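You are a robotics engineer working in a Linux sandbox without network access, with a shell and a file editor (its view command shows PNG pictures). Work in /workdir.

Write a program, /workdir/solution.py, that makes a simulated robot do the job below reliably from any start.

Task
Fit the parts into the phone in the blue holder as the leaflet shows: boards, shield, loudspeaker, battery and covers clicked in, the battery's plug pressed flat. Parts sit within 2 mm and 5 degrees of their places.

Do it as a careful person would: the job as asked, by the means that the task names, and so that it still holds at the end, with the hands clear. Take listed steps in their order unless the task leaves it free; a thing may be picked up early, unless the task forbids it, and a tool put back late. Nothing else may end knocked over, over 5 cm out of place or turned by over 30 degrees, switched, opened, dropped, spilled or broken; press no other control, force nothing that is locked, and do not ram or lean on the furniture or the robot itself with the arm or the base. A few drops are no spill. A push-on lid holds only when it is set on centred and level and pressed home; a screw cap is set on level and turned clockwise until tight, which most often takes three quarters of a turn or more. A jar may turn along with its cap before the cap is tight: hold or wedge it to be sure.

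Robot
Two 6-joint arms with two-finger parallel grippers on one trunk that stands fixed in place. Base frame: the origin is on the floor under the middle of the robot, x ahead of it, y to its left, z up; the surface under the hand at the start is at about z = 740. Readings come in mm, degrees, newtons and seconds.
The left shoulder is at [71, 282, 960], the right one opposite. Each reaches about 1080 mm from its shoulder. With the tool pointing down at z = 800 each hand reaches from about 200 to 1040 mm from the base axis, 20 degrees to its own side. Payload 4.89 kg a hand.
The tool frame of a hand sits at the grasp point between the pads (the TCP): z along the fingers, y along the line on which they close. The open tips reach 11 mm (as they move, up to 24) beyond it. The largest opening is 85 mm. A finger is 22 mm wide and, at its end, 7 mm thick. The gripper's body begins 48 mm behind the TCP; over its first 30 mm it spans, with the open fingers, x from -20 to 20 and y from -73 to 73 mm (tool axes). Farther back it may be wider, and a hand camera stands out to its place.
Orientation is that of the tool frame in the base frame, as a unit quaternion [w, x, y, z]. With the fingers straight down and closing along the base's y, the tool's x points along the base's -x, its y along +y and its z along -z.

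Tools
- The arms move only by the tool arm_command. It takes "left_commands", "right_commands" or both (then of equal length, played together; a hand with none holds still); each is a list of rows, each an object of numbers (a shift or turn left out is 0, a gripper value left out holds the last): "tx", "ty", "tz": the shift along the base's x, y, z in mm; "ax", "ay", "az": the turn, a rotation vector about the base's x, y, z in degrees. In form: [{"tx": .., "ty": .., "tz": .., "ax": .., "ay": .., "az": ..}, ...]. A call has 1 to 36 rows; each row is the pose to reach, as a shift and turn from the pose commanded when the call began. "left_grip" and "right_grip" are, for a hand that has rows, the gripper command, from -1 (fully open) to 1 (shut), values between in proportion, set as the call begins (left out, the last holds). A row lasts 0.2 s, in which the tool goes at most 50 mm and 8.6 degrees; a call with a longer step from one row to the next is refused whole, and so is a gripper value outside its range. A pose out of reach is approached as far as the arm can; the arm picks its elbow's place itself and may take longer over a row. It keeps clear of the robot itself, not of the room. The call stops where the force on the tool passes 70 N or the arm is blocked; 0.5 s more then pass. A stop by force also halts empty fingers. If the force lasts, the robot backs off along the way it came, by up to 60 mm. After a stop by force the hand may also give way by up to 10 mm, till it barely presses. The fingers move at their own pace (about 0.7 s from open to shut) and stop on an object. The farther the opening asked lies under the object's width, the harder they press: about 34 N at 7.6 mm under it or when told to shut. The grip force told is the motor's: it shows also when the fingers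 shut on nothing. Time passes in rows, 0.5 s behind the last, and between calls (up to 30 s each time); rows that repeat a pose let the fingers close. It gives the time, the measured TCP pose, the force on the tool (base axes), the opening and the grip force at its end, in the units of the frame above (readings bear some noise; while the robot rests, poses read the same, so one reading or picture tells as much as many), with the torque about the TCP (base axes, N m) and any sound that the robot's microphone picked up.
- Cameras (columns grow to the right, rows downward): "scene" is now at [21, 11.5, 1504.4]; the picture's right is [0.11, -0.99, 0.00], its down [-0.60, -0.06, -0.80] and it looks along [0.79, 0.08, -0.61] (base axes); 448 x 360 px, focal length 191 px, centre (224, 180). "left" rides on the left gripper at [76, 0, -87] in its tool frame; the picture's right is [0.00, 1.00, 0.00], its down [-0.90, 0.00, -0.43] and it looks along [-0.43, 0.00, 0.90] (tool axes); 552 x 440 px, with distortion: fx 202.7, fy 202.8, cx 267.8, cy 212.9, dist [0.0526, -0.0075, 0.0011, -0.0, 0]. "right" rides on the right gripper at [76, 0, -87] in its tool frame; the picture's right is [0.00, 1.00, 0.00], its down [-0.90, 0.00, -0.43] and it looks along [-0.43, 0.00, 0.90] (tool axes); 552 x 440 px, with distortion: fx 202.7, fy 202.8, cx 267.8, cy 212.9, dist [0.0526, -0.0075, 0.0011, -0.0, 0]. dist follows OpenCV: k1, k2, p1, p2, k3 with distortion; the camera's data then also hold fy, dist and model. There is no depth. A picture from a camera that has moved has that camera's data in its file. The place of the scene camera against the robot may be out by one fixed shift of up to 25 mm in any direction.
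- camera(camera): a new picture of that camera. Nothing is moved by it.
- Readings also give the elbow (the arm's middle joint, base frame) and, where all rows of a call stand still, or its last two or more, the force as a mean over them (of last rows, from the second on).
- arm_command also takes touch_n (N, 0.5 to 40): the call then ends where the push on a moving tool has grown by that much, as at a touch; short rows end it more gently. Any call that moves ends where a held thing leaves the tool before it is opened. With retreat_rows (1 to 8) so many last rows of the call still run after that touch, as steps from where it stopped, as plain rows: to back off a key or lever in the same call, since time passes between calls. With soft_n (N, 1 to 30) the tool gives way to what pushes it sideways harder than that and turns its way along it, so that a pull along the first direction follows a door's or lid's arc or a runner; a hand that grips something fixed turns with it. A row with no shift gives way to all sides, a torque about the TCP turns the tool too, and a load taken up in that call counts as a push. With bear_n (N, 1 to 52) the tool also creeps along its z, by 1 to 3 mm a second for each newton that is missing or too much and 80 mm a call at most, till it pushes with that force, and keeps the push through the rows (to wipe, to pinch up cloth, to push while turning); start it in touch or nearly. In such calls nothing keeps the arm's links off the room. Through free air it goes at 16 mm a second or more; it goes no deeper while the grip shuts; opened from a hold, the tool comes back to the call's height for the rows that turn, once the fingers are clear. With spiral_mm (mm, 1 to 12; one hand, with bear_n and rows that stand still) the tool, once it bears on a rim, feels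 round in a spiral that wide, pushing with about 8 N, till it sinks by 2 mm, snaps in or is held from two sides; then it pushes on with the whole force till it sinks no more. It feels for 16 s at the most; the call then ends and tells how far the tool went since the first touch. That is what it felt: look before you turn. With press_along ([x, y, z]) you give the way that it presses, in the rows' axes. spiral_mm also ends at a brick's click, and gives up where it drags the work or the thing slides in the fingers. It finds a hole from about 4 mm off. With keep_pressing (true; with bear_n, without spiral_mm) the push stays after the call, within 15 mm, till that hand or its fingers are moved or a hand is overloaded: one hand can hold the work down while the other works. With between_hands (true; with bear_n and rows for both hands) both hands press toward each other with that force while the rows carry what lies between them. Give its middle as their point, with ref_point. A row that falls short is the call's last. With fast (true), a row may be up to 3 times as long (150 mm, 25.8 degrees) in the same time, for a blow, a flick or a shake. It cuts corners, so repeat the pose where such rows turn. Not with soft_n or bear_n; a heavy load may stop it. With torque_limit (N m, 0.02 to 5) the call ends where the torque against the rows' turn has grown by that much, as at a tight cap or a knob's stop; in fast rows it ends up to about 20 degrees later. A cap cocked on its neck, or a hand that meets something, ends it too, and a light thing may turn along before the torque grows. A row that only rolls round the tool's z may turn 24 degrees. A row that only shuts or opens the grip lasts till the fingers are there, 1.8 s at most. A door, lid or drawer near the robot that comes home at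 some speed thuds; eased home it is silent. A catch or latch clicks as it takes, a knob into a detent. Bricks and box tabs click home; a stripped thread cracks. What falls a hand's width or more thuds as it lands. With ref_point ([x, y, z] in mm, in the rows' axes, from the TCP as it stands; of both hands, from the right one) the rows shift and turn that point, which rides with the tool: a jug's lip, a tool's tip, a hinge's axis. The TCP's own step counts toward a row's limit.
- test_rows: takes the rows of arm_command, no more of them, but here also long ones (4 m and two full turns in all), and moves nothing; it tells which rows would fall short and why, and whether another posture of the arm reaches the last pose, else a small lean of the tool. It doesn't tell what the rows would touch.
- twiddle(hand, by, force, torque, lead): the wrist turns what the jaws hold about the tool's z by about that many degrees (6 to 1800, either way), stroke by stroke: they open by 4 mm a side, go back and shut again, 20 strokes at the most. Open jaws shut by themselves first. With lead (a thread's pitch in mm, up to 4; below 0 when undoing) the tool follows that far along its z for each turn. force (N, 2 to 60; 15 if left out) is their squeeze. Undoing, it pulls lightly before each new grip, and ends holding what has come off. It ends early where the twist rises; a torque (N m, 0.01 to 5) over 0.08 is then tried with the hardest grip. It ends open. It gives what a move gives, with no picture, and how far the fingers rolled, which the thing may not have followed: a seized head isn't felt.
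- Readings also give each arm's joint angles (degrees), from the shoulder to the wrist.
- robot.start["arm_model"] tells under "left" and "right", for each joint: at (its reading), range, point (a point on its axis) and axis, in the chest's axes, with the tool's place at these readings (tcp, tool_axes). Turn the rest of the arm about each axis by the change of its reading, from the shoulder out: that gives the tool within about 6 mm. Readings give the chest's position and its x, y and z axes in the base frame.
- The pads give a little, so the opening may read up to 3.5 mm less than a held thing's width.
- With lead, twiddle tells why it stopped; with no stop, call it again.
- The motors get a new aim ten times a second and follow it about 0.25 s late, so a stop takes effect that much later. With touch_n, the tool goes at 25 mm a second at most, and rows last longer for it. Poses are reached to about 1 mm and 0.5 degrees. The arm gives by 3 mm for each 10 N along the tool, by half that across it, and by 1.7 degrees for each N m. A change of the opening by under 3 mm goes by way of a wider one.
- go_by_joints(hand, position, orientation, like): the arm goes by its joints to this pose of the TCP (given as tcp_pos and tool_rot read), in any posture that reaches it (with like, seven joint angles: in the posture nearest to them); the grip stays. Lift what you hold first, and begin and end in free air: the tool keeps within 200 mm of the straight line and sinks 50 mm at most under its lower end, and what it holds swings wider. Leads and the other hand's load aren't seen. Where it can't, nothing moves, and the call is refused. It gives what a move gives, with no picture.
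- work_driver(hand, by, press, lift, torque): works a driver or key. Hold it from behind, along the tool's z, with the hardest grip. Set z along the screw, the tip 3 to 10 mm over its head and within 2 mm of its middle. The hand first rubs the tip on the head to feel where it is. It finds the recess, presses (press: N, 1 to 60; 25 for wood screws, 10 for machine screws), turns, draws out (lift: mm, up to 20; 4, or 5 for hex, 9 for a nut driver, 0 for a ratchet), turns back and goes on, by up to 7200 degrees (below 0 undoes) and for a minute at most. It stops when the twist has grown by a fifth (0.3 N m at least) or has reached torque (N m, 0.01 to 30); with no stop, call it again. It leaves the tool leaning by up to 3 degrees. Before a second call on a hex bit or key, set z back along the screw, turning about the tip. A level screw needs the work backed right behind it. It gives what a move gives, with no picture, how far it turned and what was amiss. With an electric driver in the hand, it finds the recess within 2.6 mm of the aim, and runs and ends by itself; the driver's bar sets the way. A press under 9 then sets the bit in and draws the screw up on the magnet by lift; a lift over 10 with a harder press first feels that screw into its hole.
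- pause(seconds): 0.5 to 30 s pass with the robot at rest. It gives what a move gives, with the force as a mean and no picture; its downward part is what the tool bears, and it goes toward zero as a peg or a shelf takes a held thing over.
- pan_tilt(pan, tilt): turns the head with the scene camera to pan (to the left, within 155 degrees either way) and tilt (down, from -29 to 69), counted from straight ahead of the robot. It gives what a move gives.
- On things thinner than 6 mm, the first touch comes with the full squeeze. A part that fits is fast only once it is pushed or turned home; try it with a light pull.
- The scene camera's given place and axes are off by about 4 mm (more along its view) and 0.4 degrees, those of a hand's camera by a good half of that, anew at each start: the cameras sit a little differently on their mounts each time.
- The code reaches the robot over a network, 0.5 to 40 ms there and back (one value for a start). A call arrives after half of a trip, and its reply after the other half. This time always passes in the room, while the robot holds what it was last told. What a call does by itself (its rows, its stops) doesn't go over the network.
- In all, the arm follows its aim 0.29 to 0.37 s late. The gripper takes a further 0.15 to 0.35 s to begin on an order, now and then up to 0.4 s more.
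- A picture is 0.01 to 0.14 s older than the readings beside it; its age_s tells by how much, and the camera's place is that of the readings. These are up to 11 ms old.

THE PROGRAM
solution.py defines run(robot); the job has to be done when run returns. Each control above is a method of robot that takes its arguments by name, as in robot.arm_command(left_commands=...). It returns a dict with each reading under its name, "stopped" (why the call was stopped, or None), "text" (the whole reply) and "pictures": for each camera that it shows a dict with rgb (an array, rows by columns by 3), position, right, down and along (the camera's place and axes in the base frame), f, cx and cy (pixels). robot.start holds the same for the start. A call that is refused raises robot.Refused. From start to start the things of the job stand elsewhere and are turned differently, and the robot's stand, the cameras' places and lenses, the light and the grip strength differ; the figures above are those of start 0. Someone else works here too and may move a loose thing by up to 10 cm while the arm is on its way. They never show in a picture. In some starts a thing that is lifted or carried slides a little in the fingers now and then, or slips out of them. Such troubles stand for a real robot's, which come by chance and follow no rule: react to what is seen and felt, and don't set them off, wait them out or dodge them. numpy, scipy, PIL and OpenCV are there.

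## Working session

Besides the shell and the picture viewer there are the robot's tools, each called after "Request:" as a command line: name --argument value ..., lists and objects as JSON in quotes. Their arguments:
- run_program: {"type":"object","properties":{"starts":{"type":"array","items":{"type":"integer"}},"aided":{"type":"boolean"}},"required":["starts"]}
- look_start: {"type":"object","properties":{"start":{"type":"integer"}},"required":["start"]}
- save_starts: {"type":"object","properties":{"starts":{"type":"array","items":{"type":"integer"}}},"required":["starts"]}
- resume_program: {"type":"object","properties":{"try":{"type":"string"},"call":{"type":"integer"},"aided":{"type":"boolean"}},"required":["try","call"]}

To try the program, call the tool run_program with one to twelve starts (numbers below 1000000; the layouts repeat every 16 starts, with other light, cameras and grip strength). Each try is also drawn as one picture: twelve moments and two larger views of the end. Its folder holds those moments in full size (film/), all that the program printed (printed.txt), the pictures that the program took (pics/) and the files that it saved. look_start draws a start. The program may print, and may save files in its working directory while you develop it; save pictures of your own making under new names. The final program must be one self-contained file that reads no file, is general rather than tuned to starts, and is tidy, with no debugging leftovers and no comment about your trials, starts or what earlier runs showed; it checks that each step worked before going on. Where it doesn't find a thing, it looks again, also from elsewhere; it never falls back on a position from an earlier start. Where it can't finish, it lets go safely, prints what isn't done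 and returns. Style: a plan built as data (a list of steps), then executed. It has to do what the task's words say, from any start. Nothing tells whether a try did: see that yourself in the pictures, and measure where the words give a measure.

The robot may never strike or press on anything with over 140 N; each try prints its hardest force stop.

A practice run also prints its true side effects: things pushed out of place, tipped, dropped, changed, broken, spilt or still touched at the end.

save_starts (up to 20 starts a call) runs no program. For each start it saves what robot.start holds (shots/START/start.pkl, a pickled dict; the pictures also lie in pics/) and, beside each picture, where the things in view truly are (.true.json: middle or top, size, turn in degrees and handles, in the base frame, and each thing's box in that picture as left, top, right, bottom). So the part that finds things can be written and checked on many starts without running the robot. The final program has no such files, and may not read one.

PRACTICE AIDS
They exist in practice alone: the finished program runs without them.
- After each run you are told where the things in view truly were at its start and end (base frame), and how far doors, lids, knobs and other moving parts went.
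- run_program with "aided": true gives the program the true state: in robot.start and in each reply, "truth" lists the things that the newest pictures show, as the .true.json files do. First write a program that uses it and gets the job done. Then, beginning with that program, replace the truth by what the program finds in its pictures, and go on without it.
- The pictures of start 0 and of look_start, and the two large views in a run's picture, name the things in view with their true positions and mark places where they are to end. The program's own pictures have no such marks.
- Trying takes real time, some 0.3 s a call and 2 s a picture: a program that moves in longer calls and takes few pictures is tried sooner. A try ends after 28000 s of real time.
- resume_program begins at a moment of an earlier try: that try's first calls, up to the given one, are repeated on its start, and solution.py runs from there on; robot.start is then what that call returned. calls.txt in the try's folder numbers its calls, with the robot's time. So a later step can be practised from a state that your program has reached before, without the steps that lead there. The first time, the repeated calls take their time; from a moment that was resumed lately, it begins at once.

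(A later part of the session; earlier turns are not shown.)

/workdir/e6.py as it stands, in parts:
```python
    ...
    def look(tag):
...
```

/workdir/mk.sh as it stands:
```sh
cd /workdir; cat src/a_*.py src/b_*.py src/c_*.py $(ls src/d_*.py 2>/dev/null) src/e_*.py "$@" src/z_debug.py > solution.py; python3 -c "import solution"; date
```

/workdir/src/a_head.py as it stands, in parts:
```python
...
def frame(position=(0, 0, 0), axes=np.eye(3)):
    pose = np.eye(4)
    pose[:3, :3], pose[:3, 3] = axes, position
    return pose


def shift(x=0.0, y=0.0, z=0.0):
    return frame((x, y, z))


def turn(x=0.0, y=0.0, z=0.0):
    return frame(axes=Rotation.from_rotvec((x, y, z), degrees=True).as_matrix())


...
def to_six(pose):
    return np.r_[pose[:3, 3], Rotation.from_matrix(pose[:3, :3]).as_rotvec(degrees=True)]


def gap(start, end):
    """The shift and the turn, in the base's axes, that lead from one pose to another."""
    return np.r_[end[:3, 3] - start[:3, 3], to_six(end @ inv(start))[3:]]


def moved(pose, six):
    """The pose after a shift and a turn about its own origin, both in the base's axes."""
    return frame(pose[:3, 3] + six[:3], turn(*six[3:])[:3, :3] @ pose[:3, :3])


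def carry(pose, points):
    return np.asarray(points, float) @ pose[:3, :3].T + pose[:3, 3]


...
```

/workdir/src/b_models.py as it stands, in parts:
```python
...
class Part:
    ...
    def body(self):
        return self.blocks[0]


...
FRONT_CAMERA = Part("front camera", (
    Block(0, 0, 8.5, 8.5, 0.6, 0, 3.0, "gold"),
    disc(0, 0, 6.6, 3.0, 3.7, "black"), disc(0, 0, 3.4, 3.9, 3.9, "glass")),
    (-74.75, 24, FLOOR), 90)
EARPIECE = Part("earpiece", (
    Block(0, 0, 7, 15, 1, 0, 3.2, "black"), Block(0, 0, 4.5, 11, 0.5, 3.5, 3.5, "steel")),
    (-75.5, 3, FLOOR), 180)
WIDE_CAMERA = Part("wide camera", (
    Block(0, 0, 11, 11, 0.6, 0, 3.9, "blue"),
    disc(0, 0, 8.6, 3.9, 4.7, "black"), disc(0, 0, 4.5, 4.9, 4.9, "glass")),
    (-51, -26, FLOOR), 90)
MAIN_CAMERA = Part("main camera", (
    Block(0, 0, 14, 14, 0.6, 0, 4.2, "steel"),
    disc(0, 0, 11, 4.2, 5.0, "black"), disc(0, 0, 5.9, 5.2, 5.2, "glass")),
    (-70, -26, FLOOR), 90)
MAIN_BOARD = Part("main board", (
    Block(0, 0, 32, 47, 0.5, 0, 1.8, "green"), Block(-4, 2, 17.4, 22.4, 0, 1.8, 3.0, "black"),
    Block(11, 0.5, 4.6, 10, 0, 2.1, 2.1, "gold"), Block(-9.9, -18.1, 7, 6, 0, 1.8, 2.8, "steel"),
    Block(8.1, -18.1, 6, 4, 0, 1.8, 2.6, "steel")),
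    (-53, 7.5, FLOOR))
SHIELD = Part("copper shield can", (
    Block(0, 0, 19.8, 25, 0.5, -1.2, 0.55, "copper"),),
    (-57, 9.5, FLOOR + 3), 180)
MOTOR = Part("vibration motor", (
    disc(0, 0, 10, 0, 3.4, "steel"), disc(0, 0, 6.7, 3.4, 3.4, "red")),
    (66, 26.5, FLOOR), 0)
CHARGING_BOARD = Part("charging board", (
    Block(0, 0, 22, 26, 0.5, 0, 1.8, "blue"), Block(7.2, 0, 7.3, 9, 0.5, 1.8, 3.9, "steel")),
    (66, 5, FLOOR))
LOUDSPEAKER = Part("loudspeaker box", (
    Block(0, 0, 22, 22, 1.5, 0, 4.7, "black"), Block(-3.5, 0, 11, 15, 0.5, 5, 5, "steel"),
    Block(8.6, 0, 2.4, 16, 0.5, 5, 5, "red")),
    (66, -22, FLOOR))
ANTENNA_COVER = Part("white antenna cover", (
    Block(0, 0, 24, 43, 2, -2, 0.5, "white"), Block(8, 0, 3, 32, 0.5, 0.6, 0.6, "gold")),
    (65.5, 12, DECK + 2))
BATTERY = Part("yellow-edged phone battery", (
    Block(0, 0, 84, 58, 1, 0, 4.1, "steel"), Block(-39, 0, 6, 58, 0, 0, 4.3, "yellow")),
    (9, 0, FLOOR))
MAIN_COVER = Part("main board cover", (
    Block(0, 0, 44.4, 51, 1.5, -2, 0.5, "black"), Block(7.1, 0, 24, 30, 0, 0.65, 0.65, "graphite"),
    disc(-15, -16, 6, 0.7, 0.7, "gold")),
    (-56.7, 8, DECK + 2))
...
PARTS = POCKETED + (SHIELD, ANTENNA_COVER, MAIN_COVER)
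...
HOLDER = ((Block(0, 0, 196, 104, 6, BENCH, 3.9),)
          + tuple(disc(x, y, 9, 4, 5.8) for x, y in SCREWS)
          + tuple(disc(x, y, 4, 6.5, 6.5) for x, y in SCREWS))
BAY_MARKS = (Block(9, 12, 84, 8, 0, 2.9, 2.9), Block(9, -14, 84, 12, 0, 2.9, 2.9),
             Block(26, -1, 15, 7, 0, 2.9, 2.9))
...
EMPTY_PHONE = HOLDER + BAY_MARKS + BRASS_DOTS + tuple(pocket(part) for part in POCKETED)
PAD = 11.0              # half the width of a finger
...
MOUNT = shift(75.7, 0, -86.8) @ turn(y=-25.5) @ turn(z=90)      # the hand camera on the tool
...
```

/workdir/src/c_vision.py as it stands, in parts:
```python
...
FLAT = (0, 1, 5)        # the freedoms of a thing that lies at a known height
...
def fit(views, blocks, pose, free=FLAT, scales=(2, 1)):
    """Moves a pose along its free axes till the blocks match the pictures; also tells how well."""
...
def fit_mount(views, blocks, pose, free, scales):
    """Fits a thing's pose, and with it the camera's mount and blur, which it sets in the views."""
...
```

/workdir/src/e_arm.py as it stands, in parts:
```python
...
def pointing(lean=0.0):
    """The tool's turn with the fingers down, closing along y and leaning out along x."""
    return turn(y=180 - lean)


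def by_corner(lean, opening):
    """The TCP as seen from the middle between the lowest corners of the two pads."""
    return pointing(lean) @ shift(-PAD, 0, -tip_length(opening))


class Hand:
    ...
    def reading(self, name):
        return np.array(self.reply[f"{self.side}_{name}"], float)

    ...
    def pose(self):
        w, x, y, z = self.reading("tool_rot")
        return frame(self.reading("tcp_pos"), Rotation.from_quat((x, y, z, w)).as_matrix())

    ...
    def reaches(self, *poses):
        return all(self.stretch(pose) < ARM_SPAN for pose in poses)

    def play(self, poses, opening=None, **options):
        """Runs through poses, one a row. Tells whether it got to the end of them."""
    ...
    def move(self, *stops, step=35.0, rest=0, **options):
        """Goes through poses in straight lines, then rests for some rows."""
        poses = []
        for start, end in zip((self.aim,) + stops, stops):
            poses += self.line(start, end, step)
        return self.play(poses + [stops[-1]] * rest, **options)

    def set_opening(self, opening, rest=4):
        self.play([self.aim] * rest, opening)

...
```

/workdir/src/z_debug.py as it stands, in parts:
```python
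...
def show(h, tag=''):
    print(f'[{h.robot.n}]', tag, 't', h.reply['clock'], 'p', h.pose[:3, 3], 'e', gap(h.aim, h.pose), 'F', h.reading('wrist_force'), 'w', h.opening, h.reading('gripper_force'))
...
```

```bash
cd /workdir && cat > e8.py <<'EOF'

def run(robot):
    hand = Hand(robot, 'left')
    rng = np.random.default_rng(0)
    base = shift(790, 110, 850) @ pointing()
    hand.move(base, rest=3)
    def test(name, size, n=10, **k):
        E = []; D = []
        for i in range(n):
            aim = moved(base, np.r_[rng.uniform(-size, size, 3), 0, 0, 0]); p0, a0 = hand.pose, hand.aim
            hand.play([aim], **k); E.append(gap(aim, hand.pose)[:3]); D.append(np.r_[gap(a0, aim)[:3], gap(p0, hand.pose)[:3], E[-1]])
        print(name, 'rms', np.sqrt(np.mean(np.square(E), 0)), 'sd', np.std(E, 0)); print(np.array(D))
    test('plain', 0.3, 16)
    test('plain', 1, 16)
    test('touch', 1, touch_n=20)
    test('fast', 1, fast=True)
    test('soft', 1, soft_n=30)
    test('torque', 1, torque_limit=4)
    for i in range(10):
        p0 = hand.pose
        hand.reply = robot.arm_command(left_commands=[dict(ax=0.02)], ref_point=[0, 0, 500])
        print('ref', gap(p0, hand.pose))
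    for i in range(12):
        p0 = hand.pose; s = (-1) ** i
        hand.reply = robot.arm_command(left_commands=[dict(tx=2 * s, ty=1 * s)])
        print('int', gap(p0, hand.pose), hand.pose[:3, 3])
EOF
sh mk.sh e8.py
```

```text
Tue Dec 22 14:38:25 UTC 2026
```

Request:
run_program --starts '[12]' --aided true

```text
start 12: the program ran to its end; ended at 89 s after 95 calls; force stops 0; side effects: none; picture: runs/012_start12/film.png
truly, at the start (base frame, mm): main camera middle [674.0, 314.0, 755.0], turned -102.0 degrees; wide camera middle [750.0, 355.0, 755.0], turned -116.0 degrees; front camera middle [657.0, 259.0, 754.0], turned -104.0 degrees; earpiece middle [693.0, 373.0, 754.0], turned -113.0 degrees; main board middle [733.0, 300.0, 754.0], turned -105.0 degrees; copper shield can middle [714.0, 240.0, 752.0], turned -112.0 degrees; charging board middle [790.0, -182.0, 754.0], turned -68.0 degrees; loudspeaker box middle [773.0, -129.0, 754.0], turned -79.0 degrees; yellow-edged phone battery middle [689.0, -195.0, 754.0], turned -71.0 degrees; main board cover middle [809.0, 303.0, 752.0], turned -111.0 degrees; white antenna cover middle [807.0, -237.0, 752.0], turned -69.0 degrees; steel heater tube middle [695.0, 455.0, 789.0], turned -90.0 degrees; knurled ring nut middle [620.0, 465.0, 747.0], turned -90.0 degrees; new heater middle [755.0, 455.0, 782.0], turned -90.0 degrees; small parts board middle [743.0, 292.0, 746.0], turned -108.0 degrees; heater stand middle [755.0, 455.0, 753.0], turned -90.0 degrees
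truly, at the end (base frame, mm): main camera middle [674.0, 314.0, 755.0], turned -102.0 degrees; wide camera middle [750.0, 355.0, 755.0], turned -116.0 degrees; front camera middle [657.0, 259.0, 754.0], turned -104.0 degrees; earpiece middle [693.0, 373.0, 754.0], turned -113.0 degrees; main board middle [733.0, 300.0, 754.0], turned -105.0 degrees; copper shield can middle [714.0, 240.0, 752.0], turned -112.0 degrees; charging board middle [790.0, -182.0, 754.0], turned -68.0 degrees; loudspeaker box middle [773.0, -129.0, 754.0], turned -79.0 degrees; yellow-edged phone battery middle [689.0, -195.0, 754.0], turned -71.0 degrees; main board cover middle [809.0, 303.0, 752.0], turned -111.0 degrees; white antenna cover middle [807.0, -237.0, 752.0], turned -69.0 degrees; empty phone frame middle [765.0, 50.0, 754.0], turned -90.0 degrees; phone leaflet middle [1011.0, 138.0, 873.0], turned -95.0 degrees; small parts board middle [743.0, 292.0, 746.0], turned -108.0 degrees; battery parts board middle [747.0, -195.0, 746.0], turned -73.0 degrees; burnt heater middle [815.0, 455.0, 782.0], turned -90.0 degrees
nt [-1.7 -0.6  0.2  0.   0.   0. ] [790.8 111.7 850.7]
int [2.  1.4 0.1 0.  0.  0. ] [792.8 113.1 850.8]
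int [-1.9 -1.6 -0.1  0.   0.   0. ] [790.9 111.5 850.7]
int [2.  0.6 0.  0.  0.  0. ] [792.9 112.1 850.7]
int [-1.8 -0.5  0.1  0.   0.   0. ] [791.1 111.6 850.8]
int [ 1.8  0.4 -0.2  0.   0.   0. ] [792.9 112.  850.6]
int [-1.8 -0.6  0.1  0.   0.   0. ] [791.1 111.4 850.7]
int [1.7 0.5 0.1 0.  0.  0. ] [792.8 111.9 850.8]
int [-1.6 -0.3 -0.2  0.   0.   0. ] [791.2 111.6 850.6]
real 81 cpu 0
```

```bash
cd /workdir && grep -v '^$' runs/012_start12/printed.txt
```

```text
plain rms [0.32 0.46 0.34] sd [0.32 0.37 0.32]
[[ 0.08 -0.14 -0.28  1.    0.4   0.1   0.42 -0.46  1.08]
 [-0.37  0.33  0.52 -1.3   0.7  -0.4  -0.51 -0.09  0.15]
 [ 0.35 -0.05 -0.22  0.8   0.2  -0.5  -0.06  0.16 -0.13]
 [ 0.2   0.05 -0.32  0.   -0.2   0.2  -0.26 -0.09  0.4 ]
 [-0.05 -0.47  0.44  0.4  -1.   -0.2   0.19 -0.62 -0.24]
 [-0.41  0.5  -0.11 -0.3   0.9   0.1   0.29 -0.22 -0.02]
 [ 0.07 -0.26 -0.31  0.    0.    0.    0.22  0.05  0.28]
 [-0.11  0.15  0.37  0.    0.    0.    0.33 -0.1  -0.09]
 [ 0.29 -0.17  0.21  0.    0.    0.    0.03  0.07 -0.3 ]
 [ 0.22  0.18 -0.21  0.    0.    0.   -0.19 -0.11 -0.09]
 [-0.18 -0.18 -0.31  0.2  -1.   -0.1   0.19 -0.93  0.12]
 [ 0.02  0.08  0.11  0.    0.    0.    0.17 -1.02  0.01]
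 [-0.14  0.22  0.37 -0.3   1.2   0.2   0.01 -0.03 -0.16]
 [-0.08 -0.19 -0.37 -0.9  -0.4   0.   -0.81 -0.24  0.21]
 [ 0.14 -0.14  0.04  0.8   0.2   0.1  -0.16  0.1   0.27]
 [ 0.18 -0.07  0.14  0.1  -1.    0.1  -0.23 -0.84  0.23]]
plain rms [0.47 0.48 0.41] sd [0.45 0.41 0.41]
[[-1.07  0.83  0.5  -0.2   0.7  -0.2   0.63 -0.97 -0.47]
 [ 0.31  0.09 -1.46 -0.1   0.   -1.    0.22 -1.05 -0.02]
 [ 0.19 -1.45  0.78  0.1  -1.    1.    0.13 -0.6   0.2 ]
 [ 0.92  0.16 -0.8   1.1   0.3  -1.1   0.31 -0.46 -0.1 ]
 [-0.78 -0.06  0.08 -0.9  -0.2   0.1   0.19 -0.6  -0.08]
 [ 0.35  0.2   1.16 -0.3   0.9   1.1  -0.46  0.1  -0.14]
 [-0.76  1.29 -0.61 -0.2   1.1  -0.3   0.1  -0.08  0.17]
 [-0.19 -0.63  1.12 -1.1  -0.3   0.2  -0.81  0.24 -0.75]
 [ 0.67  0.65 -0.85  1.2   0.2  -0.1  -0.28 -0.21  0.  ]
 [-0.03 -0.67  0.99 -0.2  -0.1   1.1  -0.45  0.36  0.11]
 [ 1.05 -0.32 -0.47  1.3  -0.8   0.1  -0.2  -0.12  0.68]
 [-0.9   0.14  0.06  0.    0.1   0.1   0.71 -0.16  0.73]
 [-0.17  0.41 -0.15  0.    0.    0.    0.87 -0.57  0.88]
 [ 1.03 -1.24  0.04  0.7  -0.6  -0.9   0.54  0.07 -0.06]
 [-0.01  1.71 -1.43 -0.4   1.7  -1.5   0.15  0.06 -0.13]
 [-0.13  0.03  1.89  0.1   0.1   2.    0.37  0.14 -0.01]]
touch rms [0.44 0.27 0.75] sd [0.28 0.21 0.45]
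[[-1.43 -0.02 -0.13 -1.1  -0.4  -0.3   0.7  -0.25 -0.18]
 [ 1.35 -0.99 -1.32  0.5  -1.   -0.7  -0.14 -0.26  0.44]
 [-0.04  0.89  0.07  0.5   1.3  -0.2   0.4   0.15  0.17]
 [-0.53 -0.96  1.33 -0.5  -1.4   1.3   0.42 -0.29  0.14]
 [-1.    0.58 -0.63 -1.2   0.6   0.    0.22 -0.26  0.77]
 [-0.02 -0.03 -1.2   0.1  -0.1  -1.3   0.34 -0.34  0.67]
 [ 1.46 -0.41  1.83  1.2  -0.5   2.    0.08 -0.43  0.84]
 [-1.38  0.66 -1.72 -1.4   1.   -1.1   0.07 -0.08  1.47]
 [ 0.56 -0.82  1.8   1.3  -1.    1.    0.81 -0.26  0.67]
 [ 0.44 -0.34 -1.45  0.1   0.2  -1.1   0.48  0.28  1.02]]
fast rms [0.61 0.31 0.53] sd [0.54 0.3  0.29]
[[ 0.65 -0.07 -0.23 -0.3  -0.2  -1.   -0.48  0.15  0.25]
 [-1.2   0.72  0.86 -1.2   0.7   1.   -0.48  0.13  0.39]
 [ 1.04 -0.05 -0.53  1.4  -0.7   0.1  -0.12 -0.52  1.02]
 [-0.79  0.52  0.68 -0.4   0.9  -0.1   0.27 -0.14  0.25]
 [ 1.09 -0.9  -0.15  1.4  -0.4   0.1   0.58  0.36  0.49]
 [-0.73  0.96 -0.81 -0.3   0.7  -1.1   1.01  0.1   0.21]
 [-0.37  0.12 -0.2  -1.   -0.3   0.2   0.39 -0.32  0.61]
 [ 0.83 -0.99  1.57  1.1  -0.4   0.9   0.65  0.27 -0.06]
 [-1.63 -0.1  -1.5  -1.2   0.   -0.8   1.08  0.37  0.64]
 [ 1.29 -0.18  1.25  0.   -0.1   1.2  -0.21  0.45  0.59]]
soft rms [0.37 0.23 0.97] sd [0.33 0.18 0.28]
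[[ 0.58 -0.29  0.32  1.1  -0.5   0.8   0.31  0.25  1.07]
 [-1.77  0.51 -0.87 -2.    0.4  -0.9   0.08  0.14  1.04]
 [ 0.86  1.19  0.69  0.8   1.3   0.9   0.02  0.25  1.25]
 [-0.36 -1.41  0.17 -0.6  -1.2   0.   -0.22  0.46  1.07]
 [ 1.14  0.48 -1.04  0.9   0.   -1.1  -0.46 -0.02  1.01]
 [ 0.23 -0.39 -0.32  0.9  -0.3  -0.6   0.21  0.07  0.73]
 [-0.23  0.99  0.97 -0.3   1.    0.8   0.14  0.08  0.56]
 [ 0.16  0.23  0.16  0.1  -0.1   0.    0.08 -0.25  0.4 ]
 [-0.2  -1.36 -1.21  0.3  -1.   -0.3   0.58  0.11  1.32]
 [-0.38  0.93  0.05 -0.2   1.1  -0.4   0.76  0.27  0.87]]
torque rms [0.2  0.45 1.39] sd [0.15 0.4  0.25]
[[-0.55  0.39  0.79 -1.4   0.7   1.2  -0.09  0.58  1.28]
 [ 0.37 -1.43 -0.07  0.7  -1.8   0.1   0.24  0.21  1.45]
 [-0.11 -0.21  0.91 -0.2  -0.2   0.8   0.15  0.22  1.34]
 [ 0.1  -0.17 -0.42  0.1   0.   -0.4   0.16  0.39  1.35]
 [ 0.81  1.17 -0.91  0.6   1.5  -1.   -0.06  0.72  1.26]
 [-1.58  0.17 -0.25 -1.6  -0.7   0.1  -0.08 -0.15  1.61]
 [ 0.78 -0.14  1.53  1.2   0.7   1.    0.34  0.7   1.08]
 [-1.01 -0.2  -0.44 -1.2  -0.6   0.1   0.16  0.3   1.61]
 [ 0.21 -0.22 -1.36  0.2  -0.9  -1.2   0.15 -0.38  1.77]
 [ 1.1  -0.6   0.66  1.3  -0.7  -0.2   0.35 -0.48  0.91]]
ref [ 0.  -0.1  0.   0.   0.   0. ]
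ref [0. 0. 0. 0. 0. 0.]
ref [-0.2  0.6  0.   0.   0.   0. ]
ref [ 0.   0.  -0.1  0.   0.   0. ]
ref [0.  0.  0.1 0.  0.  0. ]
ref [0. 0. 0. 0. 0. 0.]
ref [0. 0. 0. 0. 0. 0.]
ref [0. 0. 0. 0. 0. 0.]
ref [0. 0. 0. 0. 0. 0.]
ref [0. 0. 0. 0. 0. 0.]
int [2.  3.  0.4 0.  0.  0. ] [792.6 112.2 851.1]
int [-1.8 -0.6 -0.3  0.   0.   0. ] [790.8 111.6 850.8]
int [ 1.7  0.7 -0.3  0.   0.   0. ] [792.5 112.3 850.5]
int [-1.7 -0.6  0.2  0.   0.   0. ] [790.8 111.7 850.7]
int [2.  1.4 0.1 0.  0.  0. ] [792.8 113.1 850.8]
int [-1.9 -1.6 -0.1  0.   0.   0. ] [790.9 111.5 850.7]
int [2.  0.6 0.  0.  0.  0. ] [792.9 112.1 850.7]
int [-1.8 -0.5  0.1  0.   0.   0. ] [791.1 111.6 850.8]
int [ 1.8  0.4 -0.2  0.   0.   0. ] [792.9 112.  850.6]
int [-1.8 -0.6  0.1  0.   0.   0. ] [791.1 111.4 850.7]
int [1.7 0.5 0.1 0.  0.  0. ] [792.8 111.9 850.8]
int [-1.6 -0.3 -0.2  0.   0.   0. ] [791.2 111.6 850.6]
real 81 cpu 0
```

```bash
cd /workdir && cat > e8.py <<'EOF'

def run(robot):
    hand = Hand(robot, 'left')
    rng = np.random.default_rng()
    base = shift(790, 110, 850) @ pointing()
    hand.move(base, rest=3)
    tol = np.array([.2, .2, .25])
    def test(name, gain, hop, signed, n=6):
        N = []
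        for i in range(n):
            target = moved(base, np.r_[rng.uniform(-3, 3, 3), 0, 0, 0]); hand.play([target])
            for k in range(20):
                R = turn(z=hand.reading('joint angles')[0])[:3, :3]
                miss = gap(hand.pose, target)[:3] @ R
                bad = np.abs(miss) > tol
                if not bad.any(): break
                off = np.clip(gap(target, hand.aim)[:3] @ R + gain * miss * bad, -1, 1)
                aim = moved(target, np.r_[R @ off, 0, 0, 0])
                h = moved(aim, np.r_[R @ (hop * bad * (-np.sign(miss) if signed else 1)), 0, 0, 0])
                hand.play([h, h, aim] if hop else [aim])
            N.append(k)
        print('policy', name, gain, hop, signed, N, np.mean(N))
    test('A', .6, 0, 0)
    test('B', .3, 2, 1)
    test('C', .3, 2, 0)
    test('D', .6, 2, 0)
    test('E', .3, 1, 1)
EOF
sh mk.sh e8.py
```

```text
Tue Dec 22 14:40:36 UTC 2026
```

Request:
run_program --starts '[12,13,2,15]' --aided true

```text
start 12: the program ran to its end; ended at 489 s after 415 calls; force stops 0; side effects: none; picture: runs/013_start12/film.png
truly, at the start (base frame, mm): main camera middle [674.0, 314.0, 755.0], turned -102.0 degrees; wide camera middle [750.0, 355.0, 755.0], turned -116.0 degrees; front camera middle [657.0, 259.0, 754.0], turned -104.0 degrees; earpiece middle [693.0, 373.0, 754.0], turned -113.0 degrees; main board middle [733.0, 300.0, 754.0], turned -105.0 degrees; copper shield can middle [714.0, 240.0, 752.0], turned -112.0 degrees; charging board middle [790.0, -182.0, 754.0], turned -68.0 degrees; loudspeaker box middle [773.0, -129.0, 754.0], turned -79.0 degrees; yellow-edged phone battery middle [689.0, -195.0, 754.0], turned -71.0 degrees; main board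 cover middle [809.0, 303.0, 752.0], turned -111.0 degrees; white antenna cover middle [807.0, -237.0, 752.0], turned -69.0 degrees; steel heater tube middle [695.0, 455.0, 789.0], turned -90.0 degrees; knurled ring nut middle [620.0, 465.0, 747.0], turned -90.0 degrees; new heater middle [755.0, 455.0, 782.0], turned -90.0 degrees; small parts board middle [743.0, 292.0, 746.0], turned -108.0 degrees; heater stand middle [755.0, 455.0, 753.0], turned -90.0 degrees
truly, at the end (base frame, mm): main camera middle [674.0, 314.0, 755.0], turned -102.0 degrees; wide camera middle [750.0, 355.0, 755.0], turned -116.0 degrees; front camera middle [657.0, 259.0, 754.0], turned -104.0 degrees; earpiece middle [693.0, 373.0, 754.0], turned -113.0 degrees; main board middle [733.0, 300.0, 754.0], turned -105.0 degrees; copper shield can middle [714.0, 240.0, 752.0], turned -112.0 degrees; charging board middle [790.0, -182.0, 754.0], turned -68.0 degrees; loudspeaker box middle [773.0, -129.0, 754.0], turned -79.0 degrees; yellow-edged phone battery middle [689.0, -195.0, 754.0], turned -71.0 degrees; main board cover middle [809.0, 303.0, 752.0], turned -111.0 degrees; white antenna cover middle [807.0, -237.0, 752.0], turned -69.0 degrees; empty phone frame middle [765.0, 50.0, 754.0], turned -90.0 degrees; small parts board middle [743.0, 292.0, 746.0], turned -108.0 degrees; phone leaflet middle [1011.0, 138.0, 873.0], turned -95.0 degrees; battery parts board middle [747.0, -195.0, 746.0], turned -73.0 degrees; burnt heater middle [815.0, 455.0, 782.0], turned -90.0 degrees
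policy A 0.6 0 0 [19, 0, 8, 19, 19, 19] 14.0
policy B 0.3 2 1 [14, 12, 6, 19, 19, 13] 13.833333333333334
policy C 0.3 2 0 [15, 5, 3, 13, 12, 8] 9.333333333333334
policy D 0.6 2 0 [19, 4, 15, 9, 10, 13] 11.666666666666666
policy E 0.3 1 1 [17, 4, 18, 19, 17, 9] 14.0
real 345 cpu 1

start 13: the program ran to its end; ended at 567 s after 482 calls; force stops 0; side effects: none; picture: runs/013_start13/film.png
truly, at the start (base frame, mm): main camera middle [619.0, 261.0, 755.0], turned -103.0 degrees; wide camera middle [696.0, 301.0, 755.0], turned -117.0 degrees; front camera middle [601.0, 206.0, 754.0], turned -105.0 degrees; earpiece middle [639.0, 320.0, 754.0], turned -114.0 degrees; vibration motor middle [729.0, 171.0, 754.0], turned -109.0 degrees; main board middle [678.0, 246.0, 754.0], turned -106.0 degrees; copper shield can middle [658.0, 187.0, 752.0], turned -113.0 degrees; charging board middle [752.0, -237.0, 754.0], turned -83.0 degrees; loudspeaker box middle [750.0, -182.0, 754.0], turned -94.0 degrees; yellow-edged phone battery middle [651.0, -223.0, 754.0], turned -86.0 degrees; main board cover middle [754.0, 247.0, 752.0], turned -112.0 degrees; white antenna cover middle [754.0, -295.0, 752.0], turned -84.0 degrees; steel heater tube middle [695.0, 405.0, 789.0], turned -90.0 degrees; knurled ring nut middle [620.0, 415.0, 747.0], turned -90.0 degrees; new heater middle [755.0, 405.0, 782.0], turned -90.0 degrees; burnt heater middle [815.0, 405.0, 782.0], turned -90.0 degrees
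truly, at the end (base frame, mm): main camera middle [619.0, 261.0, 755.0], turned -103.0 degrees; wide camera middle [696.0, 301.0, 755.0], turned -117.0 degrees; front camera middle [601.0, 206.0, 754.0], turned -105.0 degrees; earpiece middle [639.0, 320.0, 754.0], turned -114.0 degrees; vibration motor middle [729.0, 171.0, 754.0], turned -109.0 degrees; main board middle [678.0, 246.0, 754.0], turned -106.0 degrees; copper shield can middle [658.0, 187.0, 752.0], turned -113.0 degrees; charging board middle [752.0, -237.0, 754.0], turned -83.0 degrees; loudspeaker box middle [750.0, -182.0, 754.0], turned -94.0 degrees; yellow-edged phone battery middle [651.0, -223.0, 754.0], turned -86.0 degrees; main board cover middle [754.0, 247.0, 752.0], turned -112.0 degrees; white antenna cover middle [754.0, -295.0, 752.0], turned -84.0 degrees; empty phone frame middle [765.0, 0.0, 754.0], turned -90.0 degrees; small parts board middle [688.0, 238.0, 746.0], turned -109.0 degrees; phone leaflet middle [1017.0, -95.0, 873.0], turned -73.0 degrees; burnt heater middle [815.0, 405.0, 782.0], turned -90.0 degrees
policy A 0.6 0 0 [19, 19, 19, 1, 19, 19] 16.0
policy B 0.3 2 1 [19, 1, 16, 19, 14, 19] 14.666666666666666
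policy C 0.3 2 0 [18, 13, 7, 19, 19, 19] 15.833333333333334
policy D 0.6 2 0 [9, 11, 19, 2, 19, 19] 13.166666666666666
policy E 0.3 1 1 [4, 19, 14, 19, 12, 11] 13.166666666666666
real 409 cpu 1

start 2: the program ran to its end; ended at 650 s after 591 calls; force stops 0; side effects: none; picture: runs/013_start2/film.png
truly, at the start (base frame, mm): main camera middle [669.0, 147.0, 755.0], turned -58.0 degrees; wide camera middle [695.0, 229.0, 755.0], turned -72.0 degrees; earpiece middle [641.0, 202.0, 754.0], turned -69.0 degrees; main board middle [721.0, 177.0, 754.0], turned -61.0 degrees; copper shield can middle [748.0, 121.0, 752.0], turned -68.0 degrees; charging board middle [825.0, -257.0, 754.0], turned -73.0 degrees; loudspeaker box middle [814.0, -204.0, 754.0], turned -84.0 degrees; yellow-edged phone battery middle [724.0, -261.0, 754.0], turned -76.0 degrees; main board cover middle [774.0, 232.0, 752.0], turned -67.0 degrees; white antenna cover middle [838.0, -314.0, 752.0], turned -74.0 degrees; steel heater tube middle [695.0, 355.0, 789.0], turned -90.0 degrees; new heater middle [755.0, 355.0, 782.0], turned -90.0 degrees; knurled ring nut middle [620.0, 365.0, 747.0], turned -90.0 degrees; small parts board middle [733.0, 179.0, 746.0], turned -64.0 degrees; burnt heater middle [815.0, 355.0, 782.0], turned -90.0 degrees; heater stand middle [755.0, 355.0, 753.0], turned -90.0 degrees
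truly, at the end (base frame, mm): main camera middle [669.0, 147.0, 755.0], turned -58.0 degrees; wide camera middle [695.0, 229.0, 755.0], turned -72.0 degrees; earpiece middle [641.0, 202.0, 754.0], turned -69.0 degrees; main board middle [721.0, 177.0, 754.0], turned -61.0 degrees; copper shield can middle [748.0, 121.0, 752.0], turned -68.0 degrees; charging board middle [825.0, -257.0, 754.0], turned -73.0 degrees; loudspeaker box middle [814.0, -204.0, 754.0], turned -84.0 degrees; yellow-edged phone battery middle [724.0, -261.0, 754.0], turned -76.0 degrees; main board cover middle [774.0, 232.0, 752.0], turned -67.0 degrees; white antenna cover middle [838.0, -314.0, 752.0], turned -74.0 degrees; small parts board middle [733.0, 179.0, 746.0], turned -64.0 degrees; empty phone frame middle [765.0, -50.0, 754.0], turned -90.0 degrees; burnt heater middle [815.0, 355.0, 782.0], turned -90.0 degrees; new heater middle [755.0, 355.0, 782.0], turned -90.0 degrees; heater stand middle [755.0, 355.0, 753.0], turned -90.0 degrees; steel heater tube middle [695.0, 355.0, 789.0], turned -90.0 degrees
policy A 0.6 0 0 [13, 19, 19, 19, 19, 19] 18.0
policy B 0.3 2 1 [19, 19, 19, 19, 13, 19] 18.0
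policy C 0.3 2 0 [19, 19, 19, 19, 5, 19] 16.666666666666668
policy D 0.6 2 0 [19, 19, 19, 19, 19, 19] 19.0
policy E 0.3 1 1 [19, 19, 19, 19, 9, 19] 17.333333333333332
real 462 cpu 1

start 15: the program ran to its end; ended at 549 s after 472 calls; force stops 0; side effects: none; picture: runs/013_start15/film.png
truly, at the start (base frame, mm): main camera middle [730.0, 223.0, 755.0], turned -82.0 degrees; wide camera middle [788.0, 288.0, 755.0], turned -96.0 degrees; earpiece middle [728.0, 285.0, 754.0], turned -93.0 degrees; main board middle [790.0, 230.0, 754.0], turned -85.0 degrees; copper shield can middle [792.0, 168.0, 752.0], turned -92.0 degrees; charging board middle [800.0, -263.0, 754.0], turned -91.0 degrees; loudspeaker box middle [805.0, -208.0, 754.0], turned -102.0 degrees; yellow-edged phone battery middle [702.0, -234.0, 754.0], turned -94.0 degrees; main board cover middle [861.0, 258.0, 752.0], turned -91.0 degrees; knurled ring nut middle [670.0, 415.0, 747.0], turned -90.0 degrees; steel heater tube middle [745.0, 405.0, 789.0], turned -90.0 degrees; new heater middle [805.0, 405.0, 782.0], turned -90.0 degrees; small parts board middle [802.0, 226.0, 746.0], turned -88.0 degrees; heater stand middle [805.0, 405.0, 753.0], turned -90.0 degrees; battery parts board middle [755.0, -258.0, 746.0], turned -96.0 degrees; empty phone frame middle [815.0, 0.0, 754.0], turned -90.0 degrees
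truly, at the end (base frame, mm): main camera middle [730.0, 223.0, 755.0], turned -82.0 degrees; wide camera middle [788.0, 288.0, 755.0], turned -96.0 degrees; earpiece middle [728.0, 285.0, 754.0], turned -93.0 degrees; main board middle [790.0, 230.0, 754.0], turned -85.0 degrees; copper shield can middle [792.0, 168.0, 752.0], turned -92.0 degrees; charging board middle [800.0, -263.0, 754.0], turned -91.0 degrees; loudspeaker box middle [805.0, -208.0, 754.0], turned -102.0 degrees; yellow-edged phone battery middle [702.0, -234.0, 754.0], turned -94.0 degrees; main board cover middle [861.0, 258.0, 752.0], turned -91.0 degrees; empty phone frame middle [815.0, 0.0, 754.0], turned -90.0 degrees; small parts board middle [802.0, 226.0, 746.0], turned -88.0 degrees; phone leaflet middle [1051.0, 49.0, 873.0], turned -83.0 degrees; new heater middle [805.0, 405.0, 782.0], turned -90.0 degrees; steel heater tube middle [745.0, 405.0, 789.0], turned -90.0 degrees; burnt heater middle [865.0, 405.0, 782.0], turned -90.0 degrees; heater stand middle [805.0, 405.0, 753.0], turned -90.0 degrees
policy A 0.6 0 0 [7, 19, 19, 19, 4, 4] 12.0
policy B 0.3 2 1 [19, 18, 19, 3, 19, 4] 13.666666666666666
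policy C 0.3 2 0 [19, 15, 19, 19, 19, 18] 18.166666666666668
policy D 0.6 2 0 [11, 13, 19, 7, 19, 18] 14.5
policy E 0.3 1 1 [19, 3, 6, 10, 19, 19] 12.666666666666666
real 388 cpu 1
```

```bash
cd /workdir; grep -h policy runs/013_start*/printed.txt | sort
```

```text
policy A 0.6 0 0 [13, 19, 19, 19, 19, 19] 18.0
policy A 0.6 0 0 [19, 0, 8, 19, 19, 19] 14.0
policy A 0.6 0 0 [19, 19, 19, 1, 19, 19] 16.0
policy A 0.6 0 0 [7, 19, 19, 19, 4, 4] 12.0
policy B 0.3 2 1 [14, 12, 6, 19, 19, 13] 13.833333333333334
policy B 0.3 2 1 [19, 1, 16, 19, 14, 19] 14.666666666666666
policy B 0.3 2 1 [19, 18, 19, 3, 19, 4] 13.666666666666666
policy B 0.3 2 1 [19, 19, 19, 19, 13, 19] 18.0
policy C 0.3 2 0 [15, 5, 3, 13, 12, 8] 9.333333333333334
policy C 0.3 2 0 [18, 13, 7, 19, 19, 19] 15.833333333333334
policy C 0.3 2 0 [19, 15, 19, 19, 19, 18] 18.166666666666668
policy C 0.3 2 0 [19, 19, 19, 19, 5, 19] 16.666666666666668
policy D 0.6 2 0 [11, 13, 19, 7, 19, 18] 14.5
policy D 0.6 2 0 [19, 19, 19, 19, 19, 19] 19.0
policy D 0.6 2 0 [19, 4, 15, 9, 10, 13] 11.666666666666666
policy D 0.6 2 0 [9, 11, 19, 2, 19, 19] 13.166666666666666
policy E 0.3 1 1 [17, 4, 18, 19, 17, 9] 14.0
policy E 0.3 1 1 [19, 19, 19, 19, 9, 19] 17.333333333333332
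policy E 0.3 1 1 [19, 3, 6, 10, 19, 19] 12.666666666666666
policy E 0.3 1 1 [4, 19, 14, 19, 12, 11] 13.166666666666666
```

```bash
cd /workdir && cat > x_common.py <<'EOF'

rng = np.random.default_rng()
def calib_poses(hand, phone):
    centre = carry(phone, (-25 * hand.outward, 0, 42))
    heading = np.degrees(np.arctan2(*(centre - hand.root)[1::-1])) * 0.5
    poses = []
    for spin, extra, up in ((0, 0, 40), (-75, 0, 0), (-25, 22, 5), (25, 0, 0), (75, 0, 0)):
        for back in range(0, 200, 5):
            lean = extra + min(back, 40) * 0.3
            pose = shift(*centre) @ turn(z=heading) @ shift(30 - back, 0, up) @ pointing(lean) @ turn(z=spin)
            if hand.reaches(pose): break
        poses.append(pose)
    return poses

def calibrate(hand, phone):
    views = []
    for pose in calib_poses(hand, phone):
        hand.move(pose, rest=3, opening=85); views.append(hand.look())
    phone, m = fit_mount(views, HOLDER + BAY_MARKS, phone, FLAT, (4, 2))
    phone, m = fit_mount(views, EMPTY_PHONE, phone, FLAT, (1,))
    hand.mount, hand.blur, hand.phone = views[0].mount, views[0].blur, phone
    print('calib', hand.side, to_six(phone), m, to_six(inv(MOUNT) @ views[0].mount), views[0].blur, 'call', hand.robot.n)
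    return phone

def up(pose, z): return moved(pose, np.array([0, 0, z, 0, 0, 0.]))
def park(hand): hand.move(up(hand.aim, 90), shift(600, 380 * hand.outward, 980) @ pointing())

def settle(hand, target, tol=(0.3, 0.3, 0.6), tries=15):
    bias = np.zeros(6)
    for i in range(tries):
        miss = gap(hand.pose, target)
        if np.all(np.abs(miss[:3]) <= np.add(tol, 0.02 * i)): break
        bias[:3] += 0.15 * miss[:3]
        aim = moved(target, bias)
        hand.play([moved(aim, np.array([1.5, 1.5, 2, 0, 0, 0])), aim, aim])
    return i, miss[:3]

def truth_pose(part):
    t = TRUTH[part.name]
    return shift(t['centre'][0], t['centre'][1], 752 if t['foot_top_z'][0] > 749 else t['foot_top_z'][0] - part.body.base) @ turn(z=t['yaw'])

def tr(part):
    t = TRUTH[part.name]; p = TRUTH['empty phone frame']['centre']
    return f"truth dx {-(t['centre'][1]-p[1]) - part.place[0]:.2f} dy {t['centre'][0]-p[0] - part.place[1]:.2f} yaw {t['yaw']+90} tilt {t['tilt']} z {t['foot_top_z']}"

GRIP = {'front camera': .3, 'earpiece': .3, 'wide camera': 1, 'main camera': 1.2, 'vibration motor': .5, 'loudspeaker box': 1.5, 'yellow-edged phone battery': 1,
        'main board': -0.4, 'charging board': -0.4, 'copper shield can': -1.5, 'main board cover': -2, 'white antenna cover': -2}
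def grip_of(part, lean):
    g = GRIP[part.name]; h = part.body.face - g; t = np.tan(np.radians(lean))
    y = -min(PAD, h * (1 / max(t, 1e-6) - t) / 3)
    if part is BATTERY: y = -20
    return shift(0, y, g) @ turn(z=90) @ by_corner(lean, part.body.length)

def choose(hands, part, pose):
    spins = [0] if part.period else sorted(range(-60, 61, 10), key=abs)
    if not part.period: pose = frame(pose[:3, 3], hands[0].phone[:3, :3])
    for lean in range(0, 46, 2):
        for hand in hands:
            grip = grip_of(part, lean)
            a = [s for s in spins if hand.reaches(pose @ turn(z=s) @ grip, up(pose @ turn(z=s) @ grip, 25))]
            goal = hand.phone @ shift(*part.place)
            b = [s for s in spins if hand.reaches(goal @ turn(z=s) @ grip, up(goal @ turn(z=s) @ grip, 25))]
            if a and b: return hand, lean, pose @ turn(z=a[0]), b[0]

def free_of(part): return FLAT if part.period else (0, 1)

def pick(hand, part, pose, lean):
    w = part.body.length
    grip = grip_of(part, lean)
    hand.move(up(hand.aim, 20), up(pose @ grip, 50), up(pose @ grip, 15), opening=min(85, w + 20), rest=2)
    v = hand.look()
    now = truth_pose(part)
    if norm(gap(now, pose)[:3]) > 2: print('  MOVED', to_six(pose), to_six(now)); return None
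    pose, m = fit([v], part.blocks, pose, free_of(part), (1,))
    print('==', part.name, hand.side, 'lean', lean, 'found', to_six(pose), m)
    hand.move(up(pose @ grip, 6), opening=min(85, w + 12), rest=2)
    if part is BATTERY:
        for i in range(10):
            print('  settle', settle(hand, up(pose @ grip, 4.5), (1, 0.3, 1)))
            ok = hand.move(pose @ grip, step=0.8, touch_n=2); show(hand, 'down')
            if ok and abs(gap(hand.pose, pose @ grip)[2]) < 1.2: break
            hand.move(up(hand.pose, 3))
            pose, m = fit([hand.look()], part.blocks, pose, free_of(part), (1,))
    else:
        hand.move(pose @ grip, step=3, rest=1)
        print('  settle', settle(hand, pose @ grip, (1, 0.7, 0.35)))
    pose, m = fit([hand.look()], part.blocks, pose, free_of(part), (1,))
    before = inv(hand.pose) @ pose
    sq = rng.choice([1.8, 2.5, 3.2]) if w < 12 else 8 if part is BATTERY else 4
    hand.set_opening(w - sq); show(hand, f'closed {sq}')
    hand.move(up(hand.aim, 15), step=8, rest=1)
    v = hand.look()
    held, m2 = fit([v], part.blocks, v.tool @ before, free_of(part), (1,))
    held = inv(v.tool) @ held
    print('  before', to_six(grip @ before), round(m, 2), 'held', to_six(grip @ held), round(m2, 2), TRUTH[part.name]['foot_top_z'], TRUTH[part.name]['tilt'], hand.opening, hand.reading('gripper_force'))
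    if hand.reading('gripper_force') < 1.5: print('  MISSED'); return None
    return held

def place(hand, part, held, lean, spin, err):
    w = part.body.length; phone = hand.phone
    tip = 7.5 if part in (MAIN_BOARD, SHIELD) else 9.1
    def goal_of(held):
        goal = shift(*part.place) @ shift(*err) @ turn(z=spin) @ inv(held)
        goal[2, 3] = tip + by_corner(lean, w)[2, 3]
        return goal
    goal = goal_of(held)
    hand.move(up(phone @ goal, 12), up(phone @ goal, 2), rest=2)
    v = hand.look()
    local, m = fit([v], EMPTY_PHONE, phone, scales=(1,))
    now, m2 = fit([v], part.blocks, v.tool @ held, free_of(part), (1,)); now = inv(v.tool) @ now
    print('  phone', gap(phone, local), round(m, 2), 'slid', to_six(inv(held) @ now), round(m2, 2), tr(part))
    local = moved(phone, gap(phone, local) / 2)
    hand.move(local @ goal, step=2, rest=1)
    print('  settle', settle(hand, local @ goal)); show(hand, 'hover')
    v = hand.look()
    print('  RELEASE', part.name, 'kin', gap(shift(*part.place), inv(local) @ v.tool @ held), tr(part))
    hand.set_opening(min(85, w + 4)); show(hand, 'open')
    hand.move(up(hand.aim, 5), step=5)
    hand.move(up(hand.aim, 5), opening=min(85, w + 40), rest=3)
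    check(hand, part, local)
    return local

def check(hand, part, phone):
    v = hand.look()
    local, m = fit([v], EMPTY_PHONE, phone, scales=(1,))
    p, m = fit([v], part.blocks, local @ shift(*part.place), free_of(part), (1,))
    print('  PLACED', to_six(inv(local @ shift(*part.place)) @ p), round(m, 2), tr(part), 'call', hand.robot.n)

def poke(hand, phone, x, y, z):
    for lean in range(20, 50, 2):
        at = phone @ shift(x, y, z) @ turn(z=90) @ by_corner(lean, 0)
        if hand.reaches(at, up(at, 15)): break
    return at, lean

def press(hand, part, phone, spin=0):
    at, lean = poke(hand, phone @ shift(*part.place[:2]) @ turn(z=spin), 0, 0, 13)
    hand.move(up(at, 8), opening=0, rest=3)
    hand.move(at, step=4)
    hand.move(up(at, -10), step=0.5, touch_n=2)
    z = lambda: 13 + gap(at, hand.pose)[2]
    exp = part.place[2] + max(b.face for b in part.blocks if abs(b.x) < b.length / 2 + 7 and abs(b.y) < b.width / 2)
    print('  TOUCH over', round(z() - exp, 2))
    top = hand.aim
    if z() - exp > 0.7:
        ring = [moved(top, np.array([r * np.cos(i * np.pi / 4), r * np.sin(i * np.pi / 4), -2.2, 0, 0, 0])) for i, r in enumerate(np.r_[np.linspace(0.5, 1.8, 16), np.linspace(1.8, 0, 4)])]
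        hand.play(ring); show(hand, 'wiggle'); print('  WIGGLE over', round(z() - exp, 2))
    for d in (3, 6):
        hand.move(up(top, -d), step=1.5, rest=1); print('  PUSH', d, 'over', round(z() - exp, 2), hand.reading('wrist_force'))
    hand.move(up(at, 6), step=6)
    hand.move(up(hand.aim, 0), opening=60, rest=3); check(hand, part, phone)

def plug(hand):
    phone = hand.phone
    def at(a, extra=0): return up(poke(hand, phone, -34 - 12 * np.cos(np.radians(a)) + 3, 7.5, 7.5 + 12 * np.sin(np.radians(a)))[0], extra)
    hand.move(at(45, 15), opening=50, rest=2); hand.look()
    hand.move(at(45, 8), opening=0, rest=3)
    for a, e in ((45, 1), (30, 0), (20, 0), (10, 0), (5, 0), (0, 0), (0, -1), (0, -2), (0, -3), (0, -4), (0, -6)):
        hand.move(at(a, e), step=1.5); print('  PLUG', a, e, 'z', round(gap(at(0), hand.pose)[2] + 7.5, 2), hand.reading('wrist_force'))
    hand.move(at(0, 12)); hand.set_opening(60); hand.look(); print(TRUTH['battery ribbon plug'])
EOF
cat > e7.py <<'EOF'

def run(robot):
    left = Hand(robot, 'left'); right = Hand(robot, 'right')
    left.move(shift(680, 150, 980) @ pointing()); left.look(); left.move(shift(730, 50, 930) @ pointing()); left.look();  park(left)
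    right.move(shift(720, -250, 930) @ pointing()); right.look()
    phone = shift(*TRUTH['empty phone frame']['centre'][:2], 750) @ turn(z=-90)
    calibrate(right, phone)
    for n in range(3):
        if all(p.name in TRUTH for p in (CHARGING_BOARD, LOUDSPEAKER, ANTENNA_COVER, BATTERY)): break
        right.move(shift(*TRUTH['battery parts board']['centre'][:2], 900 - 20 * n) @ pointing(10)); right.look()
    park(right); calibrate(left, phone); active = left
    for n in range(3):
        if all(p.name in TRUTH for p in PARTS): break
        left.move(shift(*TRUTH['small parts board']['centre'][:2], 880 - 20 * n) @ shift(0, -30) @ pointing(10)); left.look()
    for part in (FRONT_CAMERA, EARPIECE, WIDE_CAMERA, MAIN_CAMERA, MAIN_BOARD, SHIELD, MOTOR, CHARGING_BOARD, LOUDSPEAKER, ANTENNA_COVER, BATTERY, MAIN_COVER):
        for attempt in range(2):
            pose = truth_pose(part)
            hands = [left, right] if pose[1, 3] > phone[1, 3] else [right, left]
            hand, lean, pose, spin = choose(hands, part, pose)
            if hand is not active: park(active); active = hand; hand.move(up(pose @ grip_of(part, lean), 130))
            held = pick(hand, part, pose, lean)
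            if held is not None: break
        else: continue
        local = place(hand, part, held, lean, spin, rng.uniform(-.8, .8, 2))
        press(hand, part, local, spin)
        if part is BATTERY: plug(hand)
    park(active)
EOF
sh mk.sh x_common.py e7.py
```

```text
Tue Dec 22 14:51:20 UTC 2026
```

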